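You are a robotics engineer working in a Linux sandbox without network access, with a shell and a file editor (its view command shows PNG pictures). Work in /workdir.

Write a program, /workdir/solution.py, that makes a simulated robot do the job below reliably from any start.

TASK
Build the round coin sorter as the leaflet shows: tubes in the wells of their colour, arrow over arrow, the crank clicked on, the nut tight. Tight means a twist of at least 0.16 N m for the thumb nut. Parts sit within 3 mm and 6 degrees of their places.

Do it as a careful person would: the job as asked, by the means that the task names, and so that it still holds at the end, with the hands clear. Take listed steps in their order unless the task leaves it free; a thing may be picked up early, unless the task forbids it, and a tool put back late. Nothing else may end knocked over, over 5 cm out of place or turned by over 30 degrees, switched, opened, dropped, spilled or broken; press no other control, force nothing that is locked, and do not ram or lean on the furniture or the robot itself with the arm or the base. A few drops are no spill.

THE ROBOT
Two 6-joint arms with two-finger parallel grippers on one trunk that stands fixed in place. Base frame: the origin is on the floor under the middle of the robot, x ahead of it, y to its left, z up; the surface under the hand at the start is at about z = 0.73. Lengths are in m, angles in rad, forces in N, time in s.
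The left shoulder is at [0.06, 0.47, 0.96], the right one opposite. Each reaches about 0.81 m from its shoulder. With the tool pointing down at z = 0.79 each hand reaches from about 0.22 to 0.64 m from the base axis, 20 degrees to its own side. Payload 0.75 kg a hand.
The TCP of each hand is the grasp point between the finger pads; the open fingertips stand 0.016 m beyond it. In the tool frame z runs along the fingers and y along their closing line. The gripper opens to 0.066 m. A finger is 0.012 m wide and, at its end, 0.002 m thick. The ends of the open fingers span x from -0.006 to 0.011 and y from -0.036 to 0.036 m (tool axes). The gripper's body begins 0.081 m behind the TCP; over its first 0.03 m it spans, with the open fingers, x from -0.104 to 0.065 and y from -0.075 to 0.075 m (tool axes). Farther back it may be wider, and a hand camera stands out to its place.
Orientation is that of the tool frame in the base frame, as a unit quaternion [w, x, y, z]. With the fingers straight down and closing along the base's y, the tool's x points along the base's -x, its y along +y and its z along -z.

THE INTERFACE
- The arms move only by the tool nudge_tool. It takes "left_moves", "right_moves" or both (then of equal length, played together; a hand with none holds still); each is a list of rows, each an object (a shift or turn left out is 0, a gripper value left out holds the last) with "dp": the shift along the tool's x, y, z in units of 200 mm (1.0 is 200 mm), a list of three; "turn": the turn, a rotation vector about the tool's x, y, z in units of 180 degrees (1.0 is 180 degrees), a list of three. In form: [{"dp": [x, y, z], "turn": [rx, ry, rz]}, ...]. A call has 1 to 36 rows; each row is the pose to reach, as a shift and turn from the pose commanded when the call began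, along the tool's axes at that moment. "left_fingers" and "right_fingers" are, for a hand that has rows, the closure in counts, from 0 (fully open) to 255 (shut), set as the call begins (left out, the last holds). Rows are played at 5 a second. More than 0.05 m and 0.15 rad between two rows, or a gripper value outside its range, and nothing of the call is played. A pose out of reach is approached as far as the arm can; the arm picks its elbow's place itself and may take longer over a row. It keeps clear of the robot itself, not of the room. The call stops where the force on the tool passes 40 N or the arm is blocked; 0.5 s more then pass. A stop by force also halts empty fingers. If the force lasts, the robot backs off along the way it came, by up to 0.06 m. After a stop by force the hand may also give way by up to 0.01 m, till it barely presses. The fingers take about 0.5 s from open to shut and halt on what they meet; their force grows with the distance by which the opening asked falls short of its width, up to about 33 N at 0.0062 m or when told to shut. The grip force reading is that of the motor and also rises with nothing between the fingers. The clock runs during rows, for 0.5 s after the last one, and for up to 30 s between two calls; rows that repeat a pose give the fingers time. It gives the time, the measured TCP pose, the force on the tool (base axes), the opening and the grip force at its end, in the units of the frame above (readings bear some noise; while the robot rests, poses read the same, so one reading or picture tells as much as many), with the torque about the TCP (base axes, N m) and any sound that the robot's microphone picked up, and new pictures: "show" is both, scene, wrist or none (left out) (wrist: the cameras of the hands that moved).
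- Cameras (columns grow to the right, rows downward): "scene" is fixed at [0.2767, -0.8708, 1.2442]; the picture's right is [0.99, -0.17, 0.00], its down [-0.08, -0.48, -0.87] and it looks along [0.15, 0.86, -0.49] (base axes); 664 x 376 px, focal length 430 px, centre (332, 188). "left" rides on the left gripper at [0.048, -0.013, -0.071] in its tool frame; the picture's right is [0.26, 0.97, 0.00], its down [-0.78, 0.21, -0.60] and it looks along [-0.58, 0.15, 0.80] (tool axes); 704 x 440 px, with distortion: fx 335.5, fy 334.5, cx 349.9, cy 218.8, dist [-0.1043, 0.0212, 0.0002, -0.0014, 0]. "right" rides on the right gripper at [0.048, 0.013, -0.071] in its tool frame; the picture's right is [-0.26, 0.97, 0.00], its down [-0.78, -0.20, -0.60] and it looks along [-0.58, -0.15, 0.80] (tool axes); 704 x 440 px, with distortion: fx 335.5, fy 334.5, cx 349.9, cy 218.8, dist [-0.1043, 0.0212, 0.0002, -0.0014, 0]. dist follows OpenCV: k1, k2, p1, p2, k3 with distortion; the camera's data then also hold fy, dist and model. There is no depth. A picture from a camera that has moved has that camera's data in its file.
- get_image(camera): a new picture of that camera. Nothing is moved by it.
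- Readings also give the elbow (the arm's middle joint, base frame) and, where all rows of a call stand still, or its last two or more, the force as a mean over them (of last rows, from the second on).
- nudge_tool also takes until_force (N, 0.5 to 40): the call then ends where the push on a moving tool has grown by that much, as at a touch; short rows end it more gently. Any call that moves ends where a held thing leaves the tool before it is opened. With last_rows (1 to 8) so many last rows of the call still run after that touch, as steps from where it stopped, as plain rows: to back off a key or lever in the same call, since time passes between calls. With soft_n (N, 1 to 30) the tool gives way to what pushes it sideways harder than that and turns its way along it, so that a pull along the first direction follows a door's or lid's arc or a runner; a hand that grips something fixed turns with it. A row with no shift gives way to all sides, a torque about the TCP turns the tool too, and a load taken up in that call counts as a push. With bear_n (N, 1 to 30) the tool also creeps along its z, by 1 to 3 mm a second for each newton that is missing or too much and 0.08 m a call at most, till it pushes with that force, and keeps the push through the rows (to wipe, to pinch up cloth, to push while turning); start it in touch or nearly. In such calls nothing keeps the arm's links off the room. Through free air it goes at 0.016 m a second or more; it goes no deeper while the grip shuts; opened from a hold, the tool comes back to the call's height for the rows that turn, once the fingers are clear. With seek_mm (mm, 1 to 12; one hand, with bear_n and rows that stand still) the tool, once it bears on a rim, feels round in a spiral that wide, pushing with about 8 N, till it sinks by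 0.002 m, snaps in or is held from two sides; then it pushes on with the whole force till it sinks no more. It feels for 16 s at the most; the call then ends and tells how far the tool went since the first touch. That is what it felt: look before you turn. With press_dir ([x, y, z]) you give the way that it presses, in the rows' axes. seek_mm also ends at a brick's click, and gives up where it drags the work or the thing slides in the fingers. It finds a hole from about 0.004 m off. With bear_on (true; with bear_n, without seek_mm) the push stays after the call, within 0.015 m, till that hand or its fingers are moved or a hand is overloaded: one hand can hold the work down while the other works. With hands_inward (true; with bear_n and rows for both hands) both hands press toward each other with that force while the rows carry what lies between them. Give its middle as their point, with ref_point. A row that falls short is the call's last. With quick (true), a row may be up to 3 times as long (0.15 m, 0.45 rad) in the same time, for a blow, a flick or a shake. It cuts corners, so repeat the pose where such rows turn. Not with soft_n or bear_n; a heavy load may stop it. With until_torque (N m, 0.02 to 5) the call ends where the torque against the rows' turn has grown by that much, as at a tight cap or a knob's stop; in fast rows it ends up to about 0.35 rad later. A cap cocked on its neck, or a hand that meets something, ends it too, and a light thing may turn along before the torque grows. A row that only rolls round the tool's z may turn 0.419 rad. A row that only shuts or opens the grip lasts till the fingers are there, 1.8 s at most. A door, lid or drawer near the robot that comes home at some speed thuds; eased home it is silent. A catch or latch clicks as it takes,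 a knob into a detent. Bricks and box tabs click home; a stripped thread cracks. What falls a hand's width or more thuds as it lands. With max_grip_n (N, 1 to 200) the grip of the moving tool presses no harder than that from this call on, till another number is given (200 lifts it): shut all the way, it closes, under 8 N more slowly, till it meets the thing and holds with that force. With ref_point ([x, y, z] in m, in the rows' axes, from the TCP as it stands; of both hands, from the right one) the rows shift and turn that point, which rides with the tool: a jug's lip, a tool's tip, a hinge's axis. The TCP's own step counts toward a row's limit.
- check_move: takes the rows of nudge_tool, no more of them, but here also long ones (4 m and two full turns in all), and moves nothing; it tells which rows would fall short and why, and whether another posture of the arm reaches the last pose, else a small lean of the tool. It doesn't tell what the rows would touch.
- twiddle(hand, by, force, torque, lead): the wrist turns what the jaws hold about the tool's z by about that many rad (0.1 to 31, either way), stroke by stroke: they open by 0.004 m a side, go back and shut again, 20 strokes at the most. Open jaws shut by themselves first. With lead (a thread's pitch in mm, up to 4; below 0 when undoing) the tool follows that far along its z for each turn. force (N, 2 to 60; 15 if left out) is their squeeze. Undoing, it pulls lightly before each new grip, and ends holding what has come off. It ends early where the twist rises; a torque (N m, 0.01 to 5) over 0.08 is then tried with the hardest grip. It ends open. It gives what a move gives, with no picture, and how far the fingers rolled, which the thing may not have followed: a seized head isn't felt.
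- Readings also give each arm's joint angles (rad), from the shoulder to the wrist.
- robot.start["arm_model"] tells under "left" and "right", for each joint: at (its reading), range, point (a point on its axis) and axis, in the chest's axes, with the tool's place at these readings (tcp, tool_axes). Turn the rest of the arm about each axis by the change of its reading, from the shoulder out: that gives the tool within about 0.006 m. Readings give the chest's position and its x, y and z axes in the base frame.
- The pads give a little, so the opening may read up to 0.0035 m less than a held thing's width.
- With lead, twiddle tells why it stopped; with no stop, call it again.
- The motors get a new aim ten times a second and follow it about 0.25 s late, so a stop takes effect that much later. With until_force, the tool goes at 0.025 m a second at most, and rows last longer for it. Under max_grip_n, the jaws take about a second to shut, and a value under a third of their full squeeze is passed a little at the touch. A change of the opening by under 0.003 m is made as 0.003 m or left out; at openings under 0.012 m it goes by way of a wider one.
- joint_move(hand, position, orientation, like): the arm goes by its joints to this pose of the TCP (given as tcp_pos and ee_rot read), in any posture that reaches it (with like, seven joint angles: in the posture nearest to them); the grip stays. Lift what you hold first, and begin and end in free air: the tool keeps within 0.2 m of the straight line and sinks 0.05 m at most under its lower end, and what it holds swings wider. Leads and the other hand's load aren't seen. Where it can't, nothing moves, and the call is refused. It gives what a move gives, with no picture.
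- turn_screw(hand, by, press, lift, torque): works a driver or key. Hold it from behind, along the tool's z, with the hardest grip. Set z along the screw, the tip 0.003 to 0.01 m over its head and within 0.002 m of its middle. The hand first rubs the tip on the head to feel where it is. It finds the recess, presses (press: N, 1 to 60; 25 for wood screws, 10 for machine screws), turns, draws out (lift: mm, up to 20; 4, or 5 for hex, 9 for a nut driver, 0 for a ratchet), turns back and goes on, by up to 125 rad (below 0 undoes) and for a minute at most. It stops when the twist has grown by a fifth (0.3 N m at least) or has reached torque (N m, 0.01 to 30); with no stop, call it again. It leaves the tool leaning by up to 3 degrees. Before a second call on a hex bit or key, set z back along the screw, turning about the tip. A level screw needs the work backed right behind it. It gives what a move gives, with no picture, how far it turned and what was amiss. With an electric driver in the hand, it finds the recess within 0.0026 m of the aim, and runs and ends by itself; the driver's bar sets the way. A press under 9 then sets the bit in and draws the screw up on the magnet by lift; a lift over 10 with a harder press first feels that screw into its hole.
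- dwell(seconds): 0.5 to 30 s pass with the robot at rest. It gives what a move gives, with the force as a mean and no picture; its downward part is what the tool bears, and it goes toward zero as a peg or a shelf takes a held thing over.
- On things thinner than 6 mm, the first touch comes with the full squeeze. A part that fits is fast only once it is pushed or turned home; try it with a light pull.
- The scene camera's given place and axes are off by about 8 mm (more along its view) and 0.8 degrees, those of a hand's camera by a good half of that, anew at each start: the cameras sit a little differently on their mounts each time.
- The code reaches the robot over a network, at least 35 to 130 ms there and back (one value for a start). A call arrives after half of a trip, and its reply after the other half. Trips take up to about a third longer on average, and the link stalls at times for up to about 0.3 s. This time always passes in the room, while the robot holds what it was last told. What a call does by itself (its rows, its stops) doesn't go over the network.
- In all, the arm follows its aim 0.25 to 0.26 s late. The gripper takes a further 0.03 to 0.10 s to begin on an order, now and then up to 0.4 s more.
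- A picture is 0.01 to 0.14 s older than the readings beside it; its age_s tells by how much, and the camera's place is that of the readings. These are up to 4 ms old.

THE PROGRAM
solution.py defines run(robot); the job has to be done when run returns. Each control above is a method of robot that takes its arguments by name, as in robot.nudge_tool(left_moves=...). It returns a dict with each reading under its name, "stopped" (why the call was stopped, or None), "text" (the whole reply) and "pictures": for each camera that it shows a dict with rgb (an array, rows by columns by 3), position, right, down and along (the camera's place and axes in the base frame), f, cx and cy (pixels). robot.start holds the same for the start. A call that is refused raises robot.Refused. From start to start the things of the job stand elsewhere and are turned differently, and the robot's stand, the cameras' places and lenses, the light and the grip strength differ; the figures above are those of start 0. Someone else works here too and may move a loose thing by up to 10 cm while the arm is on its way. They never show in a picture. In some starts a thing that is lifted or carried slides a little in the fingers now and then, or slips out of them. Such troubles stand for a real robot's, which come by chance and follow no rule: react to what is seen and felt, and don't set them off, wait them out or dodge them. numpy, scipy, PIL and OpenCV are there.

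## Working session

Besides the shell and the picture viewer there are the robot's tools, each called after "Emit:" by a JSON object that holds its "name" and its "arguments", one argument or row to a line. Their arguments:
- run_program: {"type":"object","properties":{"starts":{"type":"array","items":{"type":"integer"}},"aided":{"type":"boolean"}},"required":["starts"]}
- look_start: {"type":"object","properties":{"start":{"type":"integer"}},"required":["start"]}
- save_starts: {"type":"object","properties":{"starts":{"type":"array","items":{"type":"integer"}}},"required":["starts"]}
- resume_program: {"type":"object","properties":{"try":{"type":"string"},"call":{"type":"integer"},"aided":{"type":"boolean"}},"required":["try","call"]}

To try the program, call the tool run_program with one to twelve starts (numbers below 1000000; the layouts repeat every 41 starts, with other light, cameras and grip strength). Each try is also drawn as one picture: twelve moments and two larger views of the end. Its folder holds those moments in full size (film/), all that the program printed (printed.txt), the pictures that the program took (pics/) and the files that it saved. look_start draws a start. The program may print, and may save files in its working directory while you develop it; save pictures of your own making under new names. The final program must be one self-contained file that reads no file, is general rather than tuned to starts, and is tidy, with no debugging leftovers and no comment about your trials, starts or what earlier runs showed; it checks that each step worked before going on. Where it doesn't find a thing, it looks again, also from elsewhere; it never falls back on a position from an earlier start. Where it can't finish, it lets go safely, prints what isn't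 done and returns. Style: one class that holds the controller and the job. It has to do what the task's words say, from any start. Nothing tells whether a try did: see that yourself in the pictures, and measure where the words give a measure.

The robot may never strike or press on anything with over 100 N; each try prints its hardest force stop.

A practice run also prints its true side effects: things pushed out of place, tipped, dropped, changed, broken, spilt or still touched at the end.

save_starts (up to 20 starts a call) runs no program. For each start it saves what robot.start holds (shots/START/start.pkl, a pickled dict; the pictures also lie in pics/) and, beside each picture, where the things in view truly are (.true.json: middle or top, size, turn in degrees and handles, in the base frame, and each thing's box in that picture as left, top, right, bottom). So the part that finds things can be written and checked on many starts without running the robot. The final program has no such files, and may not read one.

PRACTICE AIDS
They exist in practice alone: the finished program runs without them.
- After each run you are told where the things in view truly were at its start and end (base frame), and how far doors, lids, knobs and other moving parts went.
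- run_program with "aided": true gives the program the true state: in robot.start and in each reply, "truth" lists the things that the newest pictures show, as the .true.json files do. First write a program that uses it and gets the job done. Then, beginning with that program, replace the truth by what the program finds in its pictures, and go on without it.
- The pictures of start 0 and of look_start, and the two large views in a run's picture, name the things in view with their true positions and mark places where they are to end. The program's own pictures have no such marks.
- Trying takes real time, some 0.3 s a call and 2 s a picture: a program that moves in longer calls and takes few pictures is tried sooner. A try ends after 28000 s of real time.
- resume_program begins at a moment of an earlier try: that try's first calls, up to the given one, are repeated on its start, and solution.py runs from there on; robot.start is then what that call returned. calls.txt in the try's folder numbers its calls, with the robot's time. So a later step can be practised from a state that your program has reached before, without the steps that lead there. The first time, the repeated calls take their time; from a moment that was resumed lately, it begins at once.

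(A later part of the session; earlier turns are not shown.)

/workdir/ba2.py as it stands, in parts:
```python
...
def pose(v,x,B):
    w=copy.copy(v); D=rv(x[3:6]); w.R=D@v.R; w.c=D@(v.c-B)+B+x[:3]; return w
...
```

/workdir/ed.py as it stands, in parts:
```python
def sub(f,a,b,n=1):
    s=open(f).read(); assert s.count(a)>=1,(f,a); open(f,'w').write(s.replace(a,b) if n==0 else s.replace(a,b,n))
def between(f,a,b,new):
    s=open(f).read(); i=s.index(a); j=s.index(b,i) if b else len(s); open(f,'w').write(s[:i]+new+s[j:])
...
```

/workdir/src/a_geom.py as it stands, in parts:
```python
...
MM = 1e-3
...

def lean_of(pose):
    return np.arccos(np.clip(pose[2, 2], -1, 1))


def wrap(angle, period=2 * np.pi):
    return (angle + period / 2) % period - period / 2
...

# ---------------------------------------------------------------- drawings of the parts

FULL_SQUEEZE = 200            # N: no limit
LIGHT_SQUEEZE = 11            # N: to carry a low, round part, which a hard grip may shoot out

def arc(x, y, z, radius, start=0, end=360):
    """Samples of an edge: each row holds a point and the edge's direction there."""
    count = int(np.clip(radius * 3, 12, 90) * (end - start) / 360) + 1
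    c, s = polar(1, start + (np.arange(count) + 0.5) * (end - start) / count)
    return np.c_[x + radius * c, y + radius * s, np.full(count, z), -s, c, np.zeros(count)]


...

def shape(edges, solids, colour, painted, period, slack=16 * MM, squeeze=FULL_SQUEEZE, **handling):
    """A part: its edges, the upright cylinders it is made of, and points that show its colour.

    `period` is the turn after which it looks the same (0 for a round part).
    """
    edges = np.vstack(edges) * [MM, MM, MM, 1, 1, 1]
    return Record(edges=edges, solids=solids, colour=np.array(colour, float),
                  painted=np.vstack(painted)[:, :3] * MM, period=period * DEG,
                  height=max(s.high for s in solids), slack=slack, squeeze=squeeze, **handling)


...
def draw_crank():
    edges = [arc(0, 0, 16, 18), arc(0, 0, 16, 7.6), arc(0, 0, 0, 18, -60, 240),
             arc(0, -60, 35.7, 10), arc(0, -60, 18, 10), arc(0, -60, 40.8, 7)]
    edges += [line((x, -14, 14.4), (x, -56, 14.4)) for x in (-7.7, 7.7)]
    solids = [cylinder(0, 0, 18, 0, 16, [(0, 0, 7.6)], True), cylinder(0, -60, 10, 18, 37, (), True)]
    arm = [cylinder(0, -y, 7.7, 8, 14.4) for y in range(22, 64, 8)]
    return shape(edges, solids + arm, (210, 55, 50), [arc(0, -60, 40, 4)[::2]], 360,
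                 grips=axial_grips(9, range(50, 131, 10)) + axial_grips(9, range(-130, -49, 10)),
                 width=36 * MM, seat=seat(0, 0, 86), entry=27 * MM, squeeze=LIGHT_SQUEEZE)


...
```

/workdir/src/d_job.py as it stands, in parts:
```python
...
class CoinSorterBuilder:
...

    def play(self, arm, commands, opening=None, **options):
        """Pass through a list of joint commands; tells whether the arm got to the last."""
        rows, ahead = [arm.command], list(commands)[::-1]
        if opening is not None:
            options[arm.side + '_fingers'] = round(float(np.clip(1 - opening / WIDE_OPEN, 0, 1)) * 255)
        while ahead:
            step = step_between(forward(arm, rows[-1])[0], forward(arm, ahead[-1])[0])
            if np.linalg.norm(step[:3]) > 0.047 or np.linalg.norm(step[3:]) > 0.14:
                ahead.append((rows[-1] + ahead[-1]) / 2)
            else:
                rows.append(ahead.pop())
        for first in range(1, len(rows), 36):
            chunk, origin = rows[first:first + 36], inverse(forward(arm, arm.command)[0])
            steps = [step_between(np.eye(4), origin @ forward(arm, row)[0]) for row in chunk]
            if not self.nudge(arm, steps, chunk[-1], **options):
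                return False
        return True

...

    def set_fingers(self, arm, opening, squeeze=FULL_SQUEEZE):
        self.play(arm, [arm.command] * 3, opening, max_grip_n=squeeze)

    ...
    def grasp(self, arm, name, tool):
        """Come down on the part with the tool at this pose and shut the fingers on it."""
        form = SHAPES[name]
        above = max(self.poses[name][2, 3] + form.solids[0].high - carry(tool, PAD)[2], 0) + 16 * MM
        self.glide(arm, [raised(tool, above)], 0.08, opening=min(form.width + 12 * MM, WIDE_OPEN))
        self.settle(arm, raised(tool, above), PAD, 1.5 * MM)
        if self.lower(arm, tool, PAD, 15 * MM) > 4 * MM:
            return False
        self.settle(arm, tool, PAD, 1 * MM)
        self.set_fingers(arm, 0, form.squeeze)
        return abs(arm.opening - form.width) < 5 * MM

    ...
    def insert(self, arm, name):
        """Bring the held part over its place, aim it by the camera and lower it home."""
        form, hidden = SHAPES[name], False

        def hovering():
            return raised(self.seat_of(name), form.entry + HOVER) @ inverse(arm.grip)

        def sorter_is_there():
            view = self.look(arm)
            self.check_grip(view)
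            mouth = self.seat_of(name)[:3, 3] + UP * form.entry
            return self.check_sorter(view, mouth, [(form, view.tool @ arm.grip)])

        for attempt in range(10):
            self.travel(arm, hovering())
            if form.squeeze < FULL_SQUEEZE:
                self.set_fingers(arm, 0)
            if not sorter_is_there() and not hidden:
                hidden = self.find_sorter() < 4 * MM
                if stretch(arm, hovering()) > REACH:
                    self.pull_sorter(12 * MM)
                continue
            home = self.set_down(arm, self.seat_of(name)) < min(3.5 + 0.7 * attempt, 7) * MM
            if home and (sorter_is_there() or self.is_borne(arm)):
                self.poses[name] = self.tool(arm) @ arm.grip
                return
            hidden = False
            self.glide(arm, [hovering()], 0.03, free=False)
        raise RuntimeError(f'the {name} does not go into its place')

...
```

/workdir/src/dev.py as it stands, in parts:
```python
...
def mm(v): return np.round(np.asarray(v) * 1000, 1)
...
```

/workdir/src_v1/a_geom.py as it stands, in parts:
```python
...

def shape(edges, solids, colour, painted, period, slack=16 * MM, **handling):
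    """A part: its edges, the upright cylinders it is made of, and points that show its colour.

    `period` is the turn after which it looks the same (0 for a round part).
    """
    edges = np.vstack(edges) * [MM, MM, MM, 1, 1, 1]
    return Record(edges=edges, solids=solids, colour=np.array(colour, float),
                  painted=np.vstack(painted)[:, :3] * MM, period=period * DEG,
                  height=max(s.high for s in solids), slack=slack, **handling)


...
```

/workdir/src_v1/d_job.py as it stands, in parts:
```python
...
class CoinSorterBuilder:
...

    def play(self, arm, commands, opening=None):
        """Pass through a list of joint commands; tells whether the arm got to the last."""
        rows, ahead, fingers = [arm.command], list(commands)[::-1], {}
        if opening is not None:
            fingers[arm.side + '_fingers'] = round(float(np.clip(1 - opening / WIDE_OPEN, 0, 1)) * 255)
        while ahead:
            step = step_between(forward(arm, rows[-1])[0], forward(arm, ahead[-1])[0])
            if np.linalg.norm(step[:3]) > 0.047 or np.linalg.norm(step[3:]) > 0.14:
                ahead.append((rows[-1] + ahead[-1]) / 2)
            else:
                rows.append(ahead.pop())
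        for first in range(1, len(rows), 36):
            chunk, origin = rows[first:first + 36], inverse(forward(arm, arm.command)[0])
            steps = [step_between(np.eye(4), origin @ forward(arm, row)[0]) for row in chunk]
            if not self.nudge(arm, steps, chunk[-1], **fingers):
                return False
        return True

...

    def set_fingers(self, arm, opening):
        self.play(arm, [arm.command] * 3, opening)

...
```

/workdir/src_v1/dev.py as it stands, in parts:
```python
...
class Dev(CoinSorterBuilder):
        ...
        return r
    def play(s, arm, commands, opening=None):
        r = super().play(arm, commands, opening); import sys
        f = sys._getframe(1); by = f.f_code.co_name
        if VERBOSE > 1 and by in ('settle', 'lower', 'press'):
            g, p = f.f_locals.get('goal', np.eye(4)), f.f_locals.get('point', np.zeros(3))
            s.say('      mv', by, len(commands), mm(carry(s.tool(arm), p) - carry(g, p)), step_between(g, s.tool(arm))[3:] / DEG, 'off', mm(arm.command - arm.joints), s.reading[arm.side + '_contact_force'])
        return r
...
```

```bash
cd /workdir && cat src/b_vision.py && cat src/dev.py && cat mk.py st.py ed.py
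```

```text
# ---------------------------------------------------------------- vision

# Convex pieces that cover a finger, in tool axes and mm; y counts outward from its pad.
FINGER_HULLS = (
    [(8, 0, 16), (8, 2, 16), (-2, 0, 16), (-2, 2, 16), (15, 18, -20), (-10, 18, -20),
     (20, 4, -65), (-17, 4, -65), (20, 30, -50), (-17, 30, -65)],
    [(x, y, z) for y in (5, 27)
     for x, z in ((15, -25), (24, -39), (28.5, -48), (29, -54), (25, -68), (-10, -68))])
# How many pixels away a fit seeks edges, round by round, from a good guess and from a poor one.
NEAR, FAR = (6, 4, 3, 2, 2), (10, 7, 5, 3, 2, 2)


def camera_pose(picture):
    axes = np.array([picture['right'], picture['down'], picture['along']]).T
    return frame(picture['position'], Rotation.from_matrix(axes).as_matrix())


def pixels(view, points):
    """Where points given in the camera's axes show in the picture."""
    depth = np.maximum(points[..., 2], 1e-3)
    x, y = points[..., 0] / depth, points[..., 1] / depth
    r2 = np.minimum(x * x + y * y, 4)
    fx, fy, cx, cy, k1, k2, p1, p2, k3 = view.lens
    gain = 1 + r2 * (k1 + r2 * (k2 + r2 * k3))
    return np.stack([(x * gain + 2 * p1 * x * y + p2 * (r2 + 2 * x * x)) * fx + cx,
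                     (y * gain + p1 * (r2 + 2 * y * y) + 2 * p2 * x * y) * fy + cy], -1)


def sample(image, uv, mode=cv2.INTER_LINEAR):
    rows = np.ascontiguousarray(uv, np.float32).reshape(len(uv), -1, 2)
    values = [cv2.remap(image, rows[i:i + 30000], None, mode) for i in range(0, len(rows), 30000)]
    return np.concatenate(values).reshape(uv.shape[:-1] + image.shape[2:])


def make_view(picture, tool, mount, opening, gains, margin):
    """A picture with its camera's pose, and the part of it that the fingers leave free."""
    image = cv2.GaussianBlur(picture['rgb'].astype(np.float32), (0, 0), 0.7) * np.float32(gains)
    lens = [picture['f'], picture['fy'], picture['cx'] - 0.5, picture['cy'] - 0.5, *picture['dist']]
    view = Record(image=image, white=255 * gains, lens=[float(v) for v in lens], tool=tool,
                  camera=tool @ mount, fields={})
    free = np.zeros(image.shape[:2], np.uint8)
    free[2:-2, 2:-2] = 1
    for side in (-1, 1):
        for hull in FINGER_HULLS:
            corners = (np.array(hull) * MM + [0, opening / 2, 0]) * [1, side, 1]
            points = np.linspace(corners[:, None], corners[None], 5).reshape(-1, 3)
            points = carry(inverse(mount), points)
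            points = points[points[:, 2] > 0.3 * np.hypot(points[:, 0], points[:, 1])]
            hull = cv2.convexHull(pixels(view, points).astype(np.int32))
            cv2.fillConvexPoly(free, hull, 0)
            cv2.polylines(free, [hull], True, 0, 2 * margin)
    view.free = free
    return view


def edge_field(view, blur):
    """The directions of the picture's edges (as doubled angles), spread over `blur` pixels."""
    if blur not in view.fields:
        root = 16 * np.sqrt(view.image + 8)
        gx, gy = cv2.Sobel(root, -1, 1, 0) / 8, cv2.Sobel(root, -1, 0, 1) / 8
        field = np.dstack([(gx * gx - gy * gy).sum(2), 2 * (gx * gy).sum(2)])
        field *= (view.free / (np.linalg.norm(field, axis=2) + 40))[..., None]
        view.fields[blur] = cv2.GaussianBlur(field, (0, 0), blur)
    return view.fields[blur]


def hidden_by(solid, points, eye, margin):
    """Which points the cylinder, grown by `margin`, hides from the eye (all in its own axes)."""
    ray, start = eye - points, points[:, :2] - solid.centre
    a = (ray[:, :2] ** 2).sum(1) + 1e-12
    b = (start * ray[:, :2]).sum(1)
    chord = np.sqrt(np.maximum(b * b - a * ((start ** 2).sum(1) - (solid.radius + margin) ** 2), 0))
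    levels = np.sort((np.array([[solid.low + 0.2 * MM], [solid.high - 0.2 * MM]]) - points[:, 2])
                     / (ray[:, 2] + 1e-12), axis=0)
    enter = np.maximum(np.maximum((-b - chord) / a, levels[0]), 0)
    leave = np.minimum(np.minimum((-b + chord) / a, levels[1]), 1)
    hidden = leave > enter
    for *centre, radius in solid.holes:
        ends = points[:, :2] + np.stack([enter, leave])[..., None] * ray[:, :2]
        hidden &= np.linalg.norm(ends - centre, axis=2).max(0) > radius - margin
    return hidden


def contour(view, things, others=()):
    """The edges of things, given as (shape, pose), that neither they nor the others hide."""
    eye, samples, owners = view.camera[:3, 3], [], []
    for index, (form, pose) in enumerate(things):
        edges = [form.edges]
        for solid in form.solids:
            if solid.outlined:
                x, y = carry(inverse(pose), eye)[:2] - solid.centre
                spread = np.arccos(min(solid.radius / (np.hypot(x, y) + 1e-9), 1))
                for angle in np.arctan2(y, x) + np.array([-spread, spread]):
                    foot = solid.centre + polar(solid.radius, angle / DEG)
                    if spread > 0.1:
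                        edges.append(line((*foot, solid.low), (*foot, solid.high), 2.5 * MM))
        edges = np.vstack(edges)
        samples.append(np.c_[carry(pose, edges[:, :3]), edges[:, 3:] @ pose[:3, :3].T])
        owners.append(np.full(len(edges), index))
    samples, owners = np.vstack(samples), np.concatenate(owners)
    keep = np.ones(len(samples), bool)
    for index, (form, pose) in enumerate([*things, *others]):
        points, local_eye = carry(inverse(pose), samples[:, :3]), carry(inverse(pose), eye)
        margin = np.where(owners == index, -0.3 * MM, 0.8 * MM)
        for solid in form.solids:
            keep[keep] = ~hidden_by(solid, points[keep], local_eye, margin[keep])
    return samples[keep]


def trace(view, samples, placings):
    """Pixels and unit normals of edge samples under each of a stack of placings."""
    to_camera = (inverse(view.camera) @ placings).astype(samples.dtype)
    axes = to_camera[:, :3, :3].transpose(0, 2, 1)
    points = samples[:, :3] @ axes + to_camera[:, None, :3, 3]
    uv = pixels(view, points)
    along = pixels(view, points + 0.3 * MM * (samples[:, 3:] @ axes)) - uv
    along /= np.hypot(along[..., :1], along[..., 1:]) + 1e-9
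    return uv, np.stack([along[..., 1], -along[..., 0]], -1)


def colour_match(view, form, poses):
    """How well, from 0 to 1, the picture has the part's colour where each pose would put it."""
    to_camera = inverse(view.camera) @ poses
    uv = pixels(view, form.painted @ to_camera[:, :3, :3].transpose(0, 2, 1)
                + to_camera[:, None, :3, 3])
    free = sample(view.free, uv, cv2.INTER_NEAREST)
    seen, likeness = sample(view.image, uv) + 6, 0
    for exposure in (1, 1.6):
        wanted = np.minimum(exposure * form.colour, view.white) + 6
        hue = np.linalg.norm(seen / seen.sum(-1, keepdims=True) - wanted / wanted.sum(), axis=-1)
        light = np.log(seen.sum(-1) / wanted.sum())
        likeness = np.maximum(likeness, np.exp(-0.5 * (hue / 0.1) ** 2 - 0.5 * (light / 0.8) ** 2))
    return (likeness * free).sum(1) / np.maximum(free.sum(1), 0.25 * free.shape[1])


def placed(things, pose):
    return [(form, pose @ at) for form, at in things]


def best_poses(view, things, poses, spacing, count, others=()):
    """The few well separated poses of a stack that best fit the things' edges to the picture."""
    middle = poses[len(poses) // 2]
    samples = contour(view, placed(things, middle), others)
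    if len(samples) < 8:
        return []
    samples = samples[np.linspace(0, len(samples) - 1, min(len(samples), 120)).astype(int)]
    distance = np.linalg.norm(samples[:, :3] - view.camera[:3, 3], axis=1).mean()
    field = edge_field(view, round(float(np.clip(0.5 * spacing * view.lens[0] / distance, 1, 5))))
    scores = []
    for chunk in np.array_split(poses, len(poses) // 4000 + 1):
        uv, normal = trace(view, samples.astype(np.float32), chunk @ inverse(middle))
        nx, ny, edge = normal[..., 0], normal[..., 1], sample(field, uv)
        seen = sample(view.free, uv, cv2.INTER_NEAREST).sum(1)
        agreement = edge[..., 0] * (nx * nx - ny * ny) + edge[..., 1] * 2 * nx * ny
        scores.append(agreement.sum(1) / np.sqrt(np.maximum(seen, 10)))
    scores, best = np.concatenate(scores), []
    while len(best) < count and scores.max() > 0:
        best.append(poses[scores.argmax()])
        scores[np.linalg.norm(poses[:, :3, 3] - best[-1][:3, 3], axis=1) < 2.5 * spacing] = 0
    return best


def nearest_edges(view, uv, normal, reach):
    """How far along each normal the picture has an edge, and whether it has one at all."""
    steps = np.arange(-reach - 1, reach + 1.01, 0.5)
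    path = uv[:, None] + steps[:, None] * normal[:, None]
    sideways = normal[:, None, ::-1] * [1, -1]
    left, mid, right = (sample(view.image, path + k * sideways) for k in (-1, 0, 1))
    profile = (left + mid + right) / 3
    slope = np.linalg.norm(profile[:, 2:] - profile[:, :-2], axis=2)
    before, here, after = slope[:, :-2], slope[:, 1:-1], slope[:, 2:]
    across = np.linalg.norm(right - left, axis=2)[:, 2:-2] / 2
    peak = (here >= before) & (here > after) & (here > 1.7 * across) & (here > 2.5)
    peak &= sample(view.free, path[:, 2:-2], cv2.INTER_NEAREST) > 0
    merit = peak * np.sqrt(here) * np.exp(-0.5 * (steps[2:-2] / reach) ** 2)
    pick = (np.arange(len(uv)), merit.argmax(1))
    a, b, c = before[pick], here[pick], after[pick]
    return steps[2:-2][pick[1]] + 0.25 * (a - c) / np.minimum(a - 2 * b + c, -1e-6), peak[pick]


def fit(view, things, spread, others=(), reaches=NEAR, pivot=None):
    """Move things as one body until their edges lie on the picture's.

    `spread` tells how far they may plausibly shift, and turn about the pivot (six values). The
    result holds that step, the first thing's pose, the number of edge samples in view, and the
    share of them that the picture confirms.
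    """
    first = things[0][1]
    origin = frame(first[:3, 3] if pivot is None else pivot)
    total, prior = np.zeros(6), np.diag(1 / np.square(spread))
    result = Record(step=total, pose=first, seen=0, share=0.0, whole=0.0)
    for reach in reaches:
        pose = moved(origin, total)
        samples = contour(view, placed(things, pose @ inverse(origin)), others)
        if len(samples) < 8:
            break
        probes = [moved(origin, total + 1e-5 * e) @ inverse(pose) for e in np.eye(7, 6, -1)]
        uv, normal = trace(view, samples, np.array(probes))
        seen = sample(view.free, uv[0], cv2.INTER_NEAREST) > 0
        if seen.sum() < 8:
            break
        uv, normal = uv[:, seen], normal[0, seen]
        offset, found = nearest_edges(view, uv[0], normal, reach)
        jacobian = ((uv[1:] - uv[0]) * normal).sum(2).T / 1e-5
        step = np.zeros(6)
        for _ in range(6):
            miss = (offset - jacobian @ step) / max(0.5, reach / 3)
            weighted = jacobian.T * found / (1 + miss ** 2) ** 2 / 0.5 ** 2
            step = np.linalg.solve(weighted @ jacobian + prior, weighted @ offset - prior @ total)
        total = total + step
        confirmed = found & (np.abs(offset - jacobian @ step) < 0.9)
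        result = Record(step=total, pose=moved(origin, total) @ inverse(origin) @ first,
                        seen=int(seen.sum()), share=confirmed.mean(), whole=seen.mean())
    return result


def sightings(view, form, centre, radius, yaws, spread, riders=(), count=3):
    """Fits of a part that stands upright near `centre`, the most convincing first.

    `riders` are the things that it carries, in its own axes; the last of them gives the colour.
    """
    things = [(form, np.eye(4)), *riders]
    top, on_top = things[-1]
    spacing = 3 * MM if radius > 30 * MM else 1.5 * MM
    x, y = np.mgrid[-radius:radius + 1e-6:spacing, -radius:radius + 1e-6:spacing].reshape(2, -1)
    spots = centre + np.c_[x, y, 0 * x]
    if form.period:
        spots, yaws = np.tile(spots, (len(yaws), 1)), np.repeat(yaws, len(spots))
    else:
        toward = view.camera[:3, 3] - spots
        yaws = np.arctan2(toward[:, 1], toward[:, 0])
    poses = np.tile(np.eye(4), (len(spots), 1, 1))
    poses[:, :3, 3] = spots
    poses[:, 0, 0] = poses[:, 1, 1] = np.cos(yaws)
    poses[:, 1, 0], poses[:, 0, 1] = np.sin(yaws), -np.sin(yaws)
    poses = np.concatenate([chunk[colour_match(view, top, chunk @ on_top) > 0.3]
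                            for chunk in np.array_split(poses, len(poses) // 4000 + 1)])
    fits = []
    for pose in best_poses(view, things, poses, spacing, count) if len(poses) else ():
        found = fit(view, placed(things, pose), spread, reaches=(8, 6, 4, 3, 2, 2))
        found.colour = colour_match(view, top, found.pose[None] @ on_top)[0]
        fits.append(found)
    return sorted(fits, key=lambda f: -f.share * np.sqrt(f.seen * f.colour))


# ================= dev harness =================
import pickle, time, traceback, functools
np.set_printoptions(suppress=True, linewidth=220, precision=1)
LOG = []; LENIENT = False
import builtins
_out = open('log.txt', 'w')
def print(*a, **k): builtins.print(*a, file=_out, flush=True)
T0 = time.time()
class Tap:
    def __init__(s, r): s.r = r; s.n = 0; s.start = r.start; s.Refused = r.Refused; s.t = r.start['t']
    def __getattr__(s, k):
        f = getattr(s.r, k)
        def g(**kw):
            o = f(**kw); s.n += 1; s.t = o.get('t', s.t)
            if o.get('stopped'): print('   !! stopped', s.n, o['stopped'])
            for l in o['text'].split('\n'):
                if l.startswith('heard') or 'short' in l or 'reach' in l or 'clear' in l: print('   ~~', s.n, l)
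            return o
        return g
def mm(v): return np.round(np.asarray(v) * 1000, 1)
def ps(T): return 'None' if T is None else '%s y%.1f l%.1f' % (mm(T[:3, 3]), yaw_of(T) / DEG, lean_of(T) / DEG)
def fs(f): return 'n%d s%.2f d%s r%s' % (f.seen, f.share, mm(f.step[:3]), f.step[3:] / DEG)
LASTFIT = [None]; _fit = fit
def fit(*a, **k): LASTFIT[0] = _fit(*a, **k); return LASTFIT[0]
class Dev(CoinSorterBuilder):
    def say(s, *a): print('[%d %.0f]' % (s.robot.n, s.robot.t), *a)
    def state(s): return {k: v for k, v in vars(s).items() if k != 'robot'}
    def check(s, tag):
        pickle.dump(s.state(), open('ck_%s.pkl' % tag.replace(' ', '_'), 'wb')); s.say('== checkpoint', tag)
    def look(s, arm):
        v = super().look(arm); import sys
        LOG.append(dict(n=s.robot.n, by=sys._getframe(1).f_code.co_name + '/' + sys._getframe(2).f_code.co_name, side=arm.side, joints=v.joints, cal=arm.calibration.copy(), opening=arm.opening, gains=arm.gains.copy(),
                        poses=dict(s.poses), built=list(s.built), held=arm.held, grip=arm.grip, tool=v.tool, camera=v.camera))
        return v
    def follow(s, arm, path, free=True, opening=None):
        q0 = arm.joints; r = super().follow(arm, path, free, opening)
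        if VERBOSE > 1:
            e = step_between(true_forward(arm, np.array(path[-1]))[0], s.tool(arm))
            s.say('      mv', arm.side[0], len(path), 'dq', np.round((path[-1] - q0) * 1000).astype(int), 'miss', mm(arm.joints - path[-1]), 'xyz', mm(e[:3]), 'F', s.reading[arm.side + '_contact_force'])
        return r
    def play(s, arm, commands, opening=None, **o):
        r = super().play(arm, commands, opening, **o); import sys
        f = sys._getframe(1); by = f.f_code.co_name
        if VERBOSE > 1 and by in ('settle', 'lower', 'feel_about'):
            g, p = f.f_locals.get('goal', np.eye(4)), f.f_locals.get('point', np.zeros(3))
            s.say('      mv', by, len(commands), mm(carry(s.tool(arm), p) - carry(g, p)), step_between(g, s.tool(arm))[3:] / DEG, 'off', mm(arm.command - arm.joints), s.reading[arm.side + '_contact_force'])
        return r
    def settle(s, arm, goal, point, tol):
        n = s.robot.n; super().settle(arm, goal, point, tol)
        if VERBOSE: s.say('   settle', s.robot.n - n, mm(carry(s.tool(arm), point) - carry(goal, point)), step_between(goal, s.tool(arm))[3:] / DEG)
    def lower(s, arm, goal, point, *a, **k):
        r = super().lower(arm, goal, point, *a, **k)
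        if VERBOSE: s.say('   lower', a, mm(carry(s.tool(arm), point) - carry(goal, point)), step_between(goal, s.tool(arm))[3:] / DEG, 'off', mm(arm.command - arm.joints), s.reading[arm.side + '_contact_force'], s.reading[arm.side + '_opening'])
        return r
    def spot(s, view, name, centre, radius, **k):
        old = s.poses.get(name); r = super().spot(view, name, centre, radius, **k)
        if r is not None or radius < .1: s.say('  spot', name, ps(r), '' if old is None or r is None else mm(r[:3, 3] - old[:3, 3]))
        return r
    def sight_base(s, view, *a):
        r = super().sight_base(view, *a)
        if VERBOSE or r is None: s.say('  base', view.arm.side, ps(r))
        return r
    def circle_base(s, arm, views):
        r = super().circle_base(arm, views); c = arm.calibration
        s.say('cal', arm.side, 'misfit %.1f' % np.abs(s.fit_calibration(s.base_moves).fun).max(), s.base_moves, c[:6] / DEG, mm(c[6:9]), c[9:12] / DEG, mm(c[12:16]), mm(c[16:]), 'gains', np.round(arm.gains * 100), ps(s.poses['base'])); return r
    def working_spot(s):
        r = super().working_spot(); s.say('spot for base', ps(r)); return r
    def plan_grip(s, arm, name, goal):
        g = super().plan_grip(arm, name, goal)
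        if VERBOSE: s.say('  plan', name, arm.side, 'yaw %.0f tilt %.0f' % (np.arctan2(-g[0, 1], g[1, 1]) / DEG, 180 - lean_of(g) / DEG), 'stretch %.3f %.3f' % (stretch(arm, s.poses[name] @ g), stretch(arm, goal @ g)))
        return g
    def grasp(s, arm, name, tool):
        r = super().grasp(arm, name, tool); s.say('  grasp', name, r, mm(arm.opening), mm(SHAPES[name].width)); return r
    def check_sorter(s, *a, **k):
        r = super().check_sorter(*a, **k); s.say('  sorter', fs(LASTFIT[0]), '' if r else 'NOT THERE'); return r
    def find_sorter(s, *a):
        r = super().find_sorter(*a); s.say('  FIND sorter', mm(r), ps(s.poses['base']), fs(LASTFIT[0])); return r
    def check_grip(s, view):
        f = super().check_grip(view); s.say('  grip', fs(f)); return f
    def inspect(s, arm, name, *a):
        r = super().inspect(arm, name, *a); e = step_between(s.seat_of(name), s.poses[name]) if name in s.poses else np.zeros(6)
        s.say('INSPECT', name, r, mm(e[:3]), e[3:] / DEG, 'real %.0f' % (time.time() - T0)); return r or LENIENT
    def roll(s, arm, angle, pace, **k):
        r = super().roll(arm, angle, pace, **k)
        s.say('   roll %.2f q6 %.3f' % (angle, arm.joints[5]), r, mm(s.tool(arm)[:3, 3] - s.seat_of('thumb nut')[:3, 3]), 'T', s.reading[arm.side + '_wrist_torque'][2], s.reading[arm.side + '_contact_force'], mm(arm.opening)); return r
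    def click_on(s, arm):
        n = s.robot.n; r = super().click_on(arm); s.say('  CLICK', r, s.robot.n - n); return r
    def grip_nut(s, arm):
        r = super().grip_nut(arm); s.say('   grip_nut', arm.side, r, mm(arm.opening)); return r
    def screw_on(s):
        s.check('screw'); r = super().screw_on(); s.say('  SCREW', r); return r
    def build(s):
        try: super().build()
        except Exception as e: traceback.print_exc(file=_out); builtins.print('FAILED', repr(e)[:200]); raise
    def mount(s, name):
        s.check(name); super().mount(name)
def run(robot):
    t0 = time.time()
    if STATES:
        def conv(st):
            for a in st['arms']:
                if not hasattr(a, 'sense'):
                    a.sense = np.r_[np.ones(5), np.sign(a.axes[5] @ a.tool[:3, 2])]; a.axes = a.axes * a.sense[:, None]
                    for k in 'zero', 'joints', 'command', 'direction': setattr(a, k, getattr(a, k) * a.sense)
                    a.calibration = a.calibration * np.r_[a.sense, np.ones(13)]
                    if a.sense[5] < 0: a.friction = a.friction.copy(); a.friction[:, 5] = -a.friction[::-1, 5]
                    for v in st['base_views']:
                        if v.arm is a: v.joints = v.joints * a.sense
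            return st
        st, n0, tag = min(((conv(pickle.loads(p)), n, g) for p, n, g in STATES), key=lambda e: sum(np.abs(a.joints - np.array(robot.start[a.side + '_joint angles'])[JOINTS] * a.sense).sum() for a in e[0]['arms']))
        b = Dev.__new__(Dev); vars(b).update(st); b.tag = tag; b.robot = Tap(robot); b.robot.n = n0; b.sounds = []; b.note(robot.start); print('resumed', tag)
    else:
        pickle.dump(robot.start, open('start.pkl', 'wb')); b = Dev(Tap(robot))
    try: script(b)
    except Exception as e: traceback.print_exc(file=_out); builtins.print('FAILED', repr(e)[:200])
    pickle.dump(LOG, open('log.pkl', 'wb')); b.check('end'); builtins.print('real %.0f s' % (time.time() - t0), 'built', len(b.built))
"""mk.py 'script body' [verbose] [checkpoint file, call]...  -> solution.py (dev build)"""
import sys,textwrap
src=''.join(open('/workdir/src/%s.py'%f).read() for f in('a_geom','b_vision','c_arm','d_job','dev'))
st=[(open(f,'rb').read(),int(n),f) for f,n in zip(sys.argv[3::2],sys.argv[4::2])]
src+='VERBOSE=%s\nSTATES=%r\ndef script(b):\n%s\n'%(sys.argv[2] if len(sys.argv)>2 else 0,st,textwrap.indent(sys.argv[1],'    '))
compile(src,'s','exec');open('/workdir/solution.py','w').write(src)
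import re,glob,collections,sys
F=sorted(sum((glob.glob('runs/%s*/log.txt'%a) for a in sys.argv[1:]),[]))
for f in F:
    cur=None;R=collections.defaultdict(list);ev=[]
    for l in open(f):
        m=re.search('== checkpoint (.*)',l)
        if m: cur=m.group(1)
        m=re.search(r'lower \(0.005,\) \[(.*?)\]',l)
        if m: R[cur].append('%.0f'%abs(float(m.group(1).split()[2])))
        if re.search('NOT THERE|FIND|None|False|Not done|slip|!!|heard',l) and 'torque grew' not in l and 'roll' not in l and 'snap' not in l and (cur or 'FIND' not in l): ev.append(re.sub(r' +',' ',l.strip())[:70])
    T=[l.split("T ")[1].split()[0] for l in open(f) if ' roll ' in l][-4:]
    print(f[5:-8],'OK' if 'is built and' in open(f).read() else 'FAIL','T',*T,'|',*['%s:%s'%(k.split()[0],'>'.join(v)) for k,v in R.items() if len(v)>1 or int(v[0])>2])
    for e in ev[:8]: print('      ',e)
def sub(f,a,b,n=1):
    s=open(f).read(); assert s.count(a)>=1,(f,a); open(f,'w').write(s.replace(a,b) if n==0 else s.replace(a,b,n))
def between(f,a,b,new):
    s=open(f).read(); i=s.index(a); j=s.index(b,i) if b else len(s); open(f,'w').write(s[:i]+new+s[j:])
A,B,C,D,V='src/a_geom.py','src/b_vision.py','src/c_arm.py','src/d_job.py','src/dev.py'
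```

```bash
cd /workdir && cp -r src src_045 && python3 - <<'E'
from ed import *
between(A,"FULL_SQUEEZE = 200","def arc(","")
sub(A,"# ---------------------------------------------------------------- drawings of the parts\n\n","# ---------------------------------------------------------------- drawings of the parts\n\n")
sub(A,"slack=16 * MM, squeeze=FULL_SQUEEZE, **handling","slack=16 * MM, **handling")
sub(A,"slack=slack, squeeze=squeeze, **handling","slack=slack, **handling")
sub(A,", squeeze=LIGHT_SQUEEZE","",0)
sub(D,"""    def set_fingers(self, arm, opening, squeeze=FULL_SQUEEZE):
        self.play(arm, [arm.command] * 3, opening, max_grip_n=squeeze)""","""    def set_fingers(self, arm, opening):
        self.play(arm, [arm.command] * 3, opening)""")
sub(D,"self.set_fingers(arm, 0, form.squeeze)","self.set_fingers(arm, 0)")
sub(D,"""            if form.squeeze < FULL_SQUEEZE:
                self.set_fingers(arm, 0)
""","")
sub(D,"def play(self, arm, commands, opening=None, **options):","def play(self, arm, commands, opening=None):")
sub(D,"rows, ahead = [arm.command], list(commands)[::-1]","rows, ahead, options = [arm.command], list(commands)[::-1], {}")
sub(A,"""def lean_of(pose):
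    return np.arccos(np.clip(pose[2, 2], -1, 1))


""","")
sub(V,"def mm(v):","def lean_of(pose): return np.arccos(np.clip(pose[2, 2], -1, 1))\ndef mm(v):")
sub(V,"return r or LENIENT","return r")
sub(V,"def play(s, arm, commands, opening=None, **o):\n        r = super().play(arm, commands, opening, **o)","def play(s, arm, commands, opening=None):\n        r = super().play(arm, commands, opening)")
E
grep -n -i "squeeze" src/*.py; sed -n 72,82p src/a_geom.py; grep -n lean_of *.py | head; ls runs | sed 's/_.*//' | uniq -c | tail -20; grep -n "slipped\|Slipped\|left the tool" runs/*/log.txt | head -20
```

```text
    """Tool axes with the fingers tilted from straight down toward the heading `yaw`."""
    return turn(UP * yaw) @ turn([0, -tilt, 0]) @ turn([lean, 0, 0]) @ np.diag([-1.0, 1, -1])


# ---------------------------------------------------------------- drawings of the parts

def arc(x, y, z, radius, start=0, end=360):
    """Samples of an edge: each row holds a point and the edge's direction there."""
    count = int(np.clip(radius * 3, 12, 90) * (end - start) / 360) + 1
    c, s = polar(1, start + (np.arange(count) + 0.5) * (end - start) / count)
    return np.c_[x + radius * c, y + radius * s, np.full(count, z), -s, c, np.zeros(count)]
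solution.py:63:def lean_of(pose):
solution.py:1458:def ps(T): return 'None' if T is None else '%s y%.1f l%.1f' % (mm(T[:3, 3]), yaw_of(T) / DEG, lean_of(T) / DEG)
solution.py:1507:        if VERBOSE: s.say('  plan', name, arm.side, 'yaw %.0f tilt %.0f' % (np.arctan2(-g[0, 1], g[1, 1]) / DEG, 180 - lean_of(g) / DEG), 'stretch %.3f %.3f' % (stretch(arm, s.poses[name] @ g), stretch(arm, goal @ g)))
t6.py:26:    out=['base:%s%d'%(a.side[0],round(180-lean_of(g)/DEG))]
t6.py:36:        out.append('%d%s'%(round(180-lean_of(g)/DEG),fl)); b.poses[n]=goal; b.built.append(n)
x3.py:23:        b.say('TRIAL',name,'dx %.1f got %.1f sq %d'%(dx,got/MM,sq),ok,mm(op),'tilt %.0f'%(180-lean_of(tool)/DEG),f and fs(f))
      4 026
      4 027
      1 028
      4 029
      4 030
      8 031
     12 032
     12 033
      1 034
      1 035
      1 036
      1 037
      1 038
      1 039
      1 040
      1 041
     12 042
      2 043
      1 044
     12 045
runs/017_start2/log.txt:44:   !! stopped 51 stopped in row 8 (left hand): the held thing left the tool; the commanded pose is now the measured one
runs/033_start90/log.txt:335:   !! stopped 473 stopped in row 10 (right hand): the held thing left the tool; the commanded pose is now the measured one
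runs/033_start90/log.txt:368:    raise Slipped(f'the {name} slipped out of the fingers')
runs/033_start90/log.txt:369:<run_path>.Slipped: the crank slipped out of the fingers
runs/034_start90/log.txt:22:   !! stopped 484 stopped in row 4 (right hand): the held thing left the tool; the commanded pose is now the measured one
runs/034_start90/log.txt:23:[485 813] slipped [ 445.6 -209.2  889.8]
runs/045_start126/log.txt:363:   !! stopped 524 stopped in row 8 (right hand): the held thing left the tool; the commanded pose is now the measured one
runs/045_start98/log.txt:374:   !! stopped 542 stopped in row 5 (right hand): the held thing left the tool; the commanded pose is now the measured one
```

```bash
cd /workdir && cat x1.py && python3 mk.py "$(cat x1.py)" 1 && tail -5 solution.py
```

```text
b.run()
    pickle.dump(LOG, open('log.pkl', 'wb')); b.check('end'); builtins.print('real %.0f s' % (time.time() - t0), 'built', len(b.built))
VERBOSE=1
STATES=[]
def script(b):
    b.run()
```

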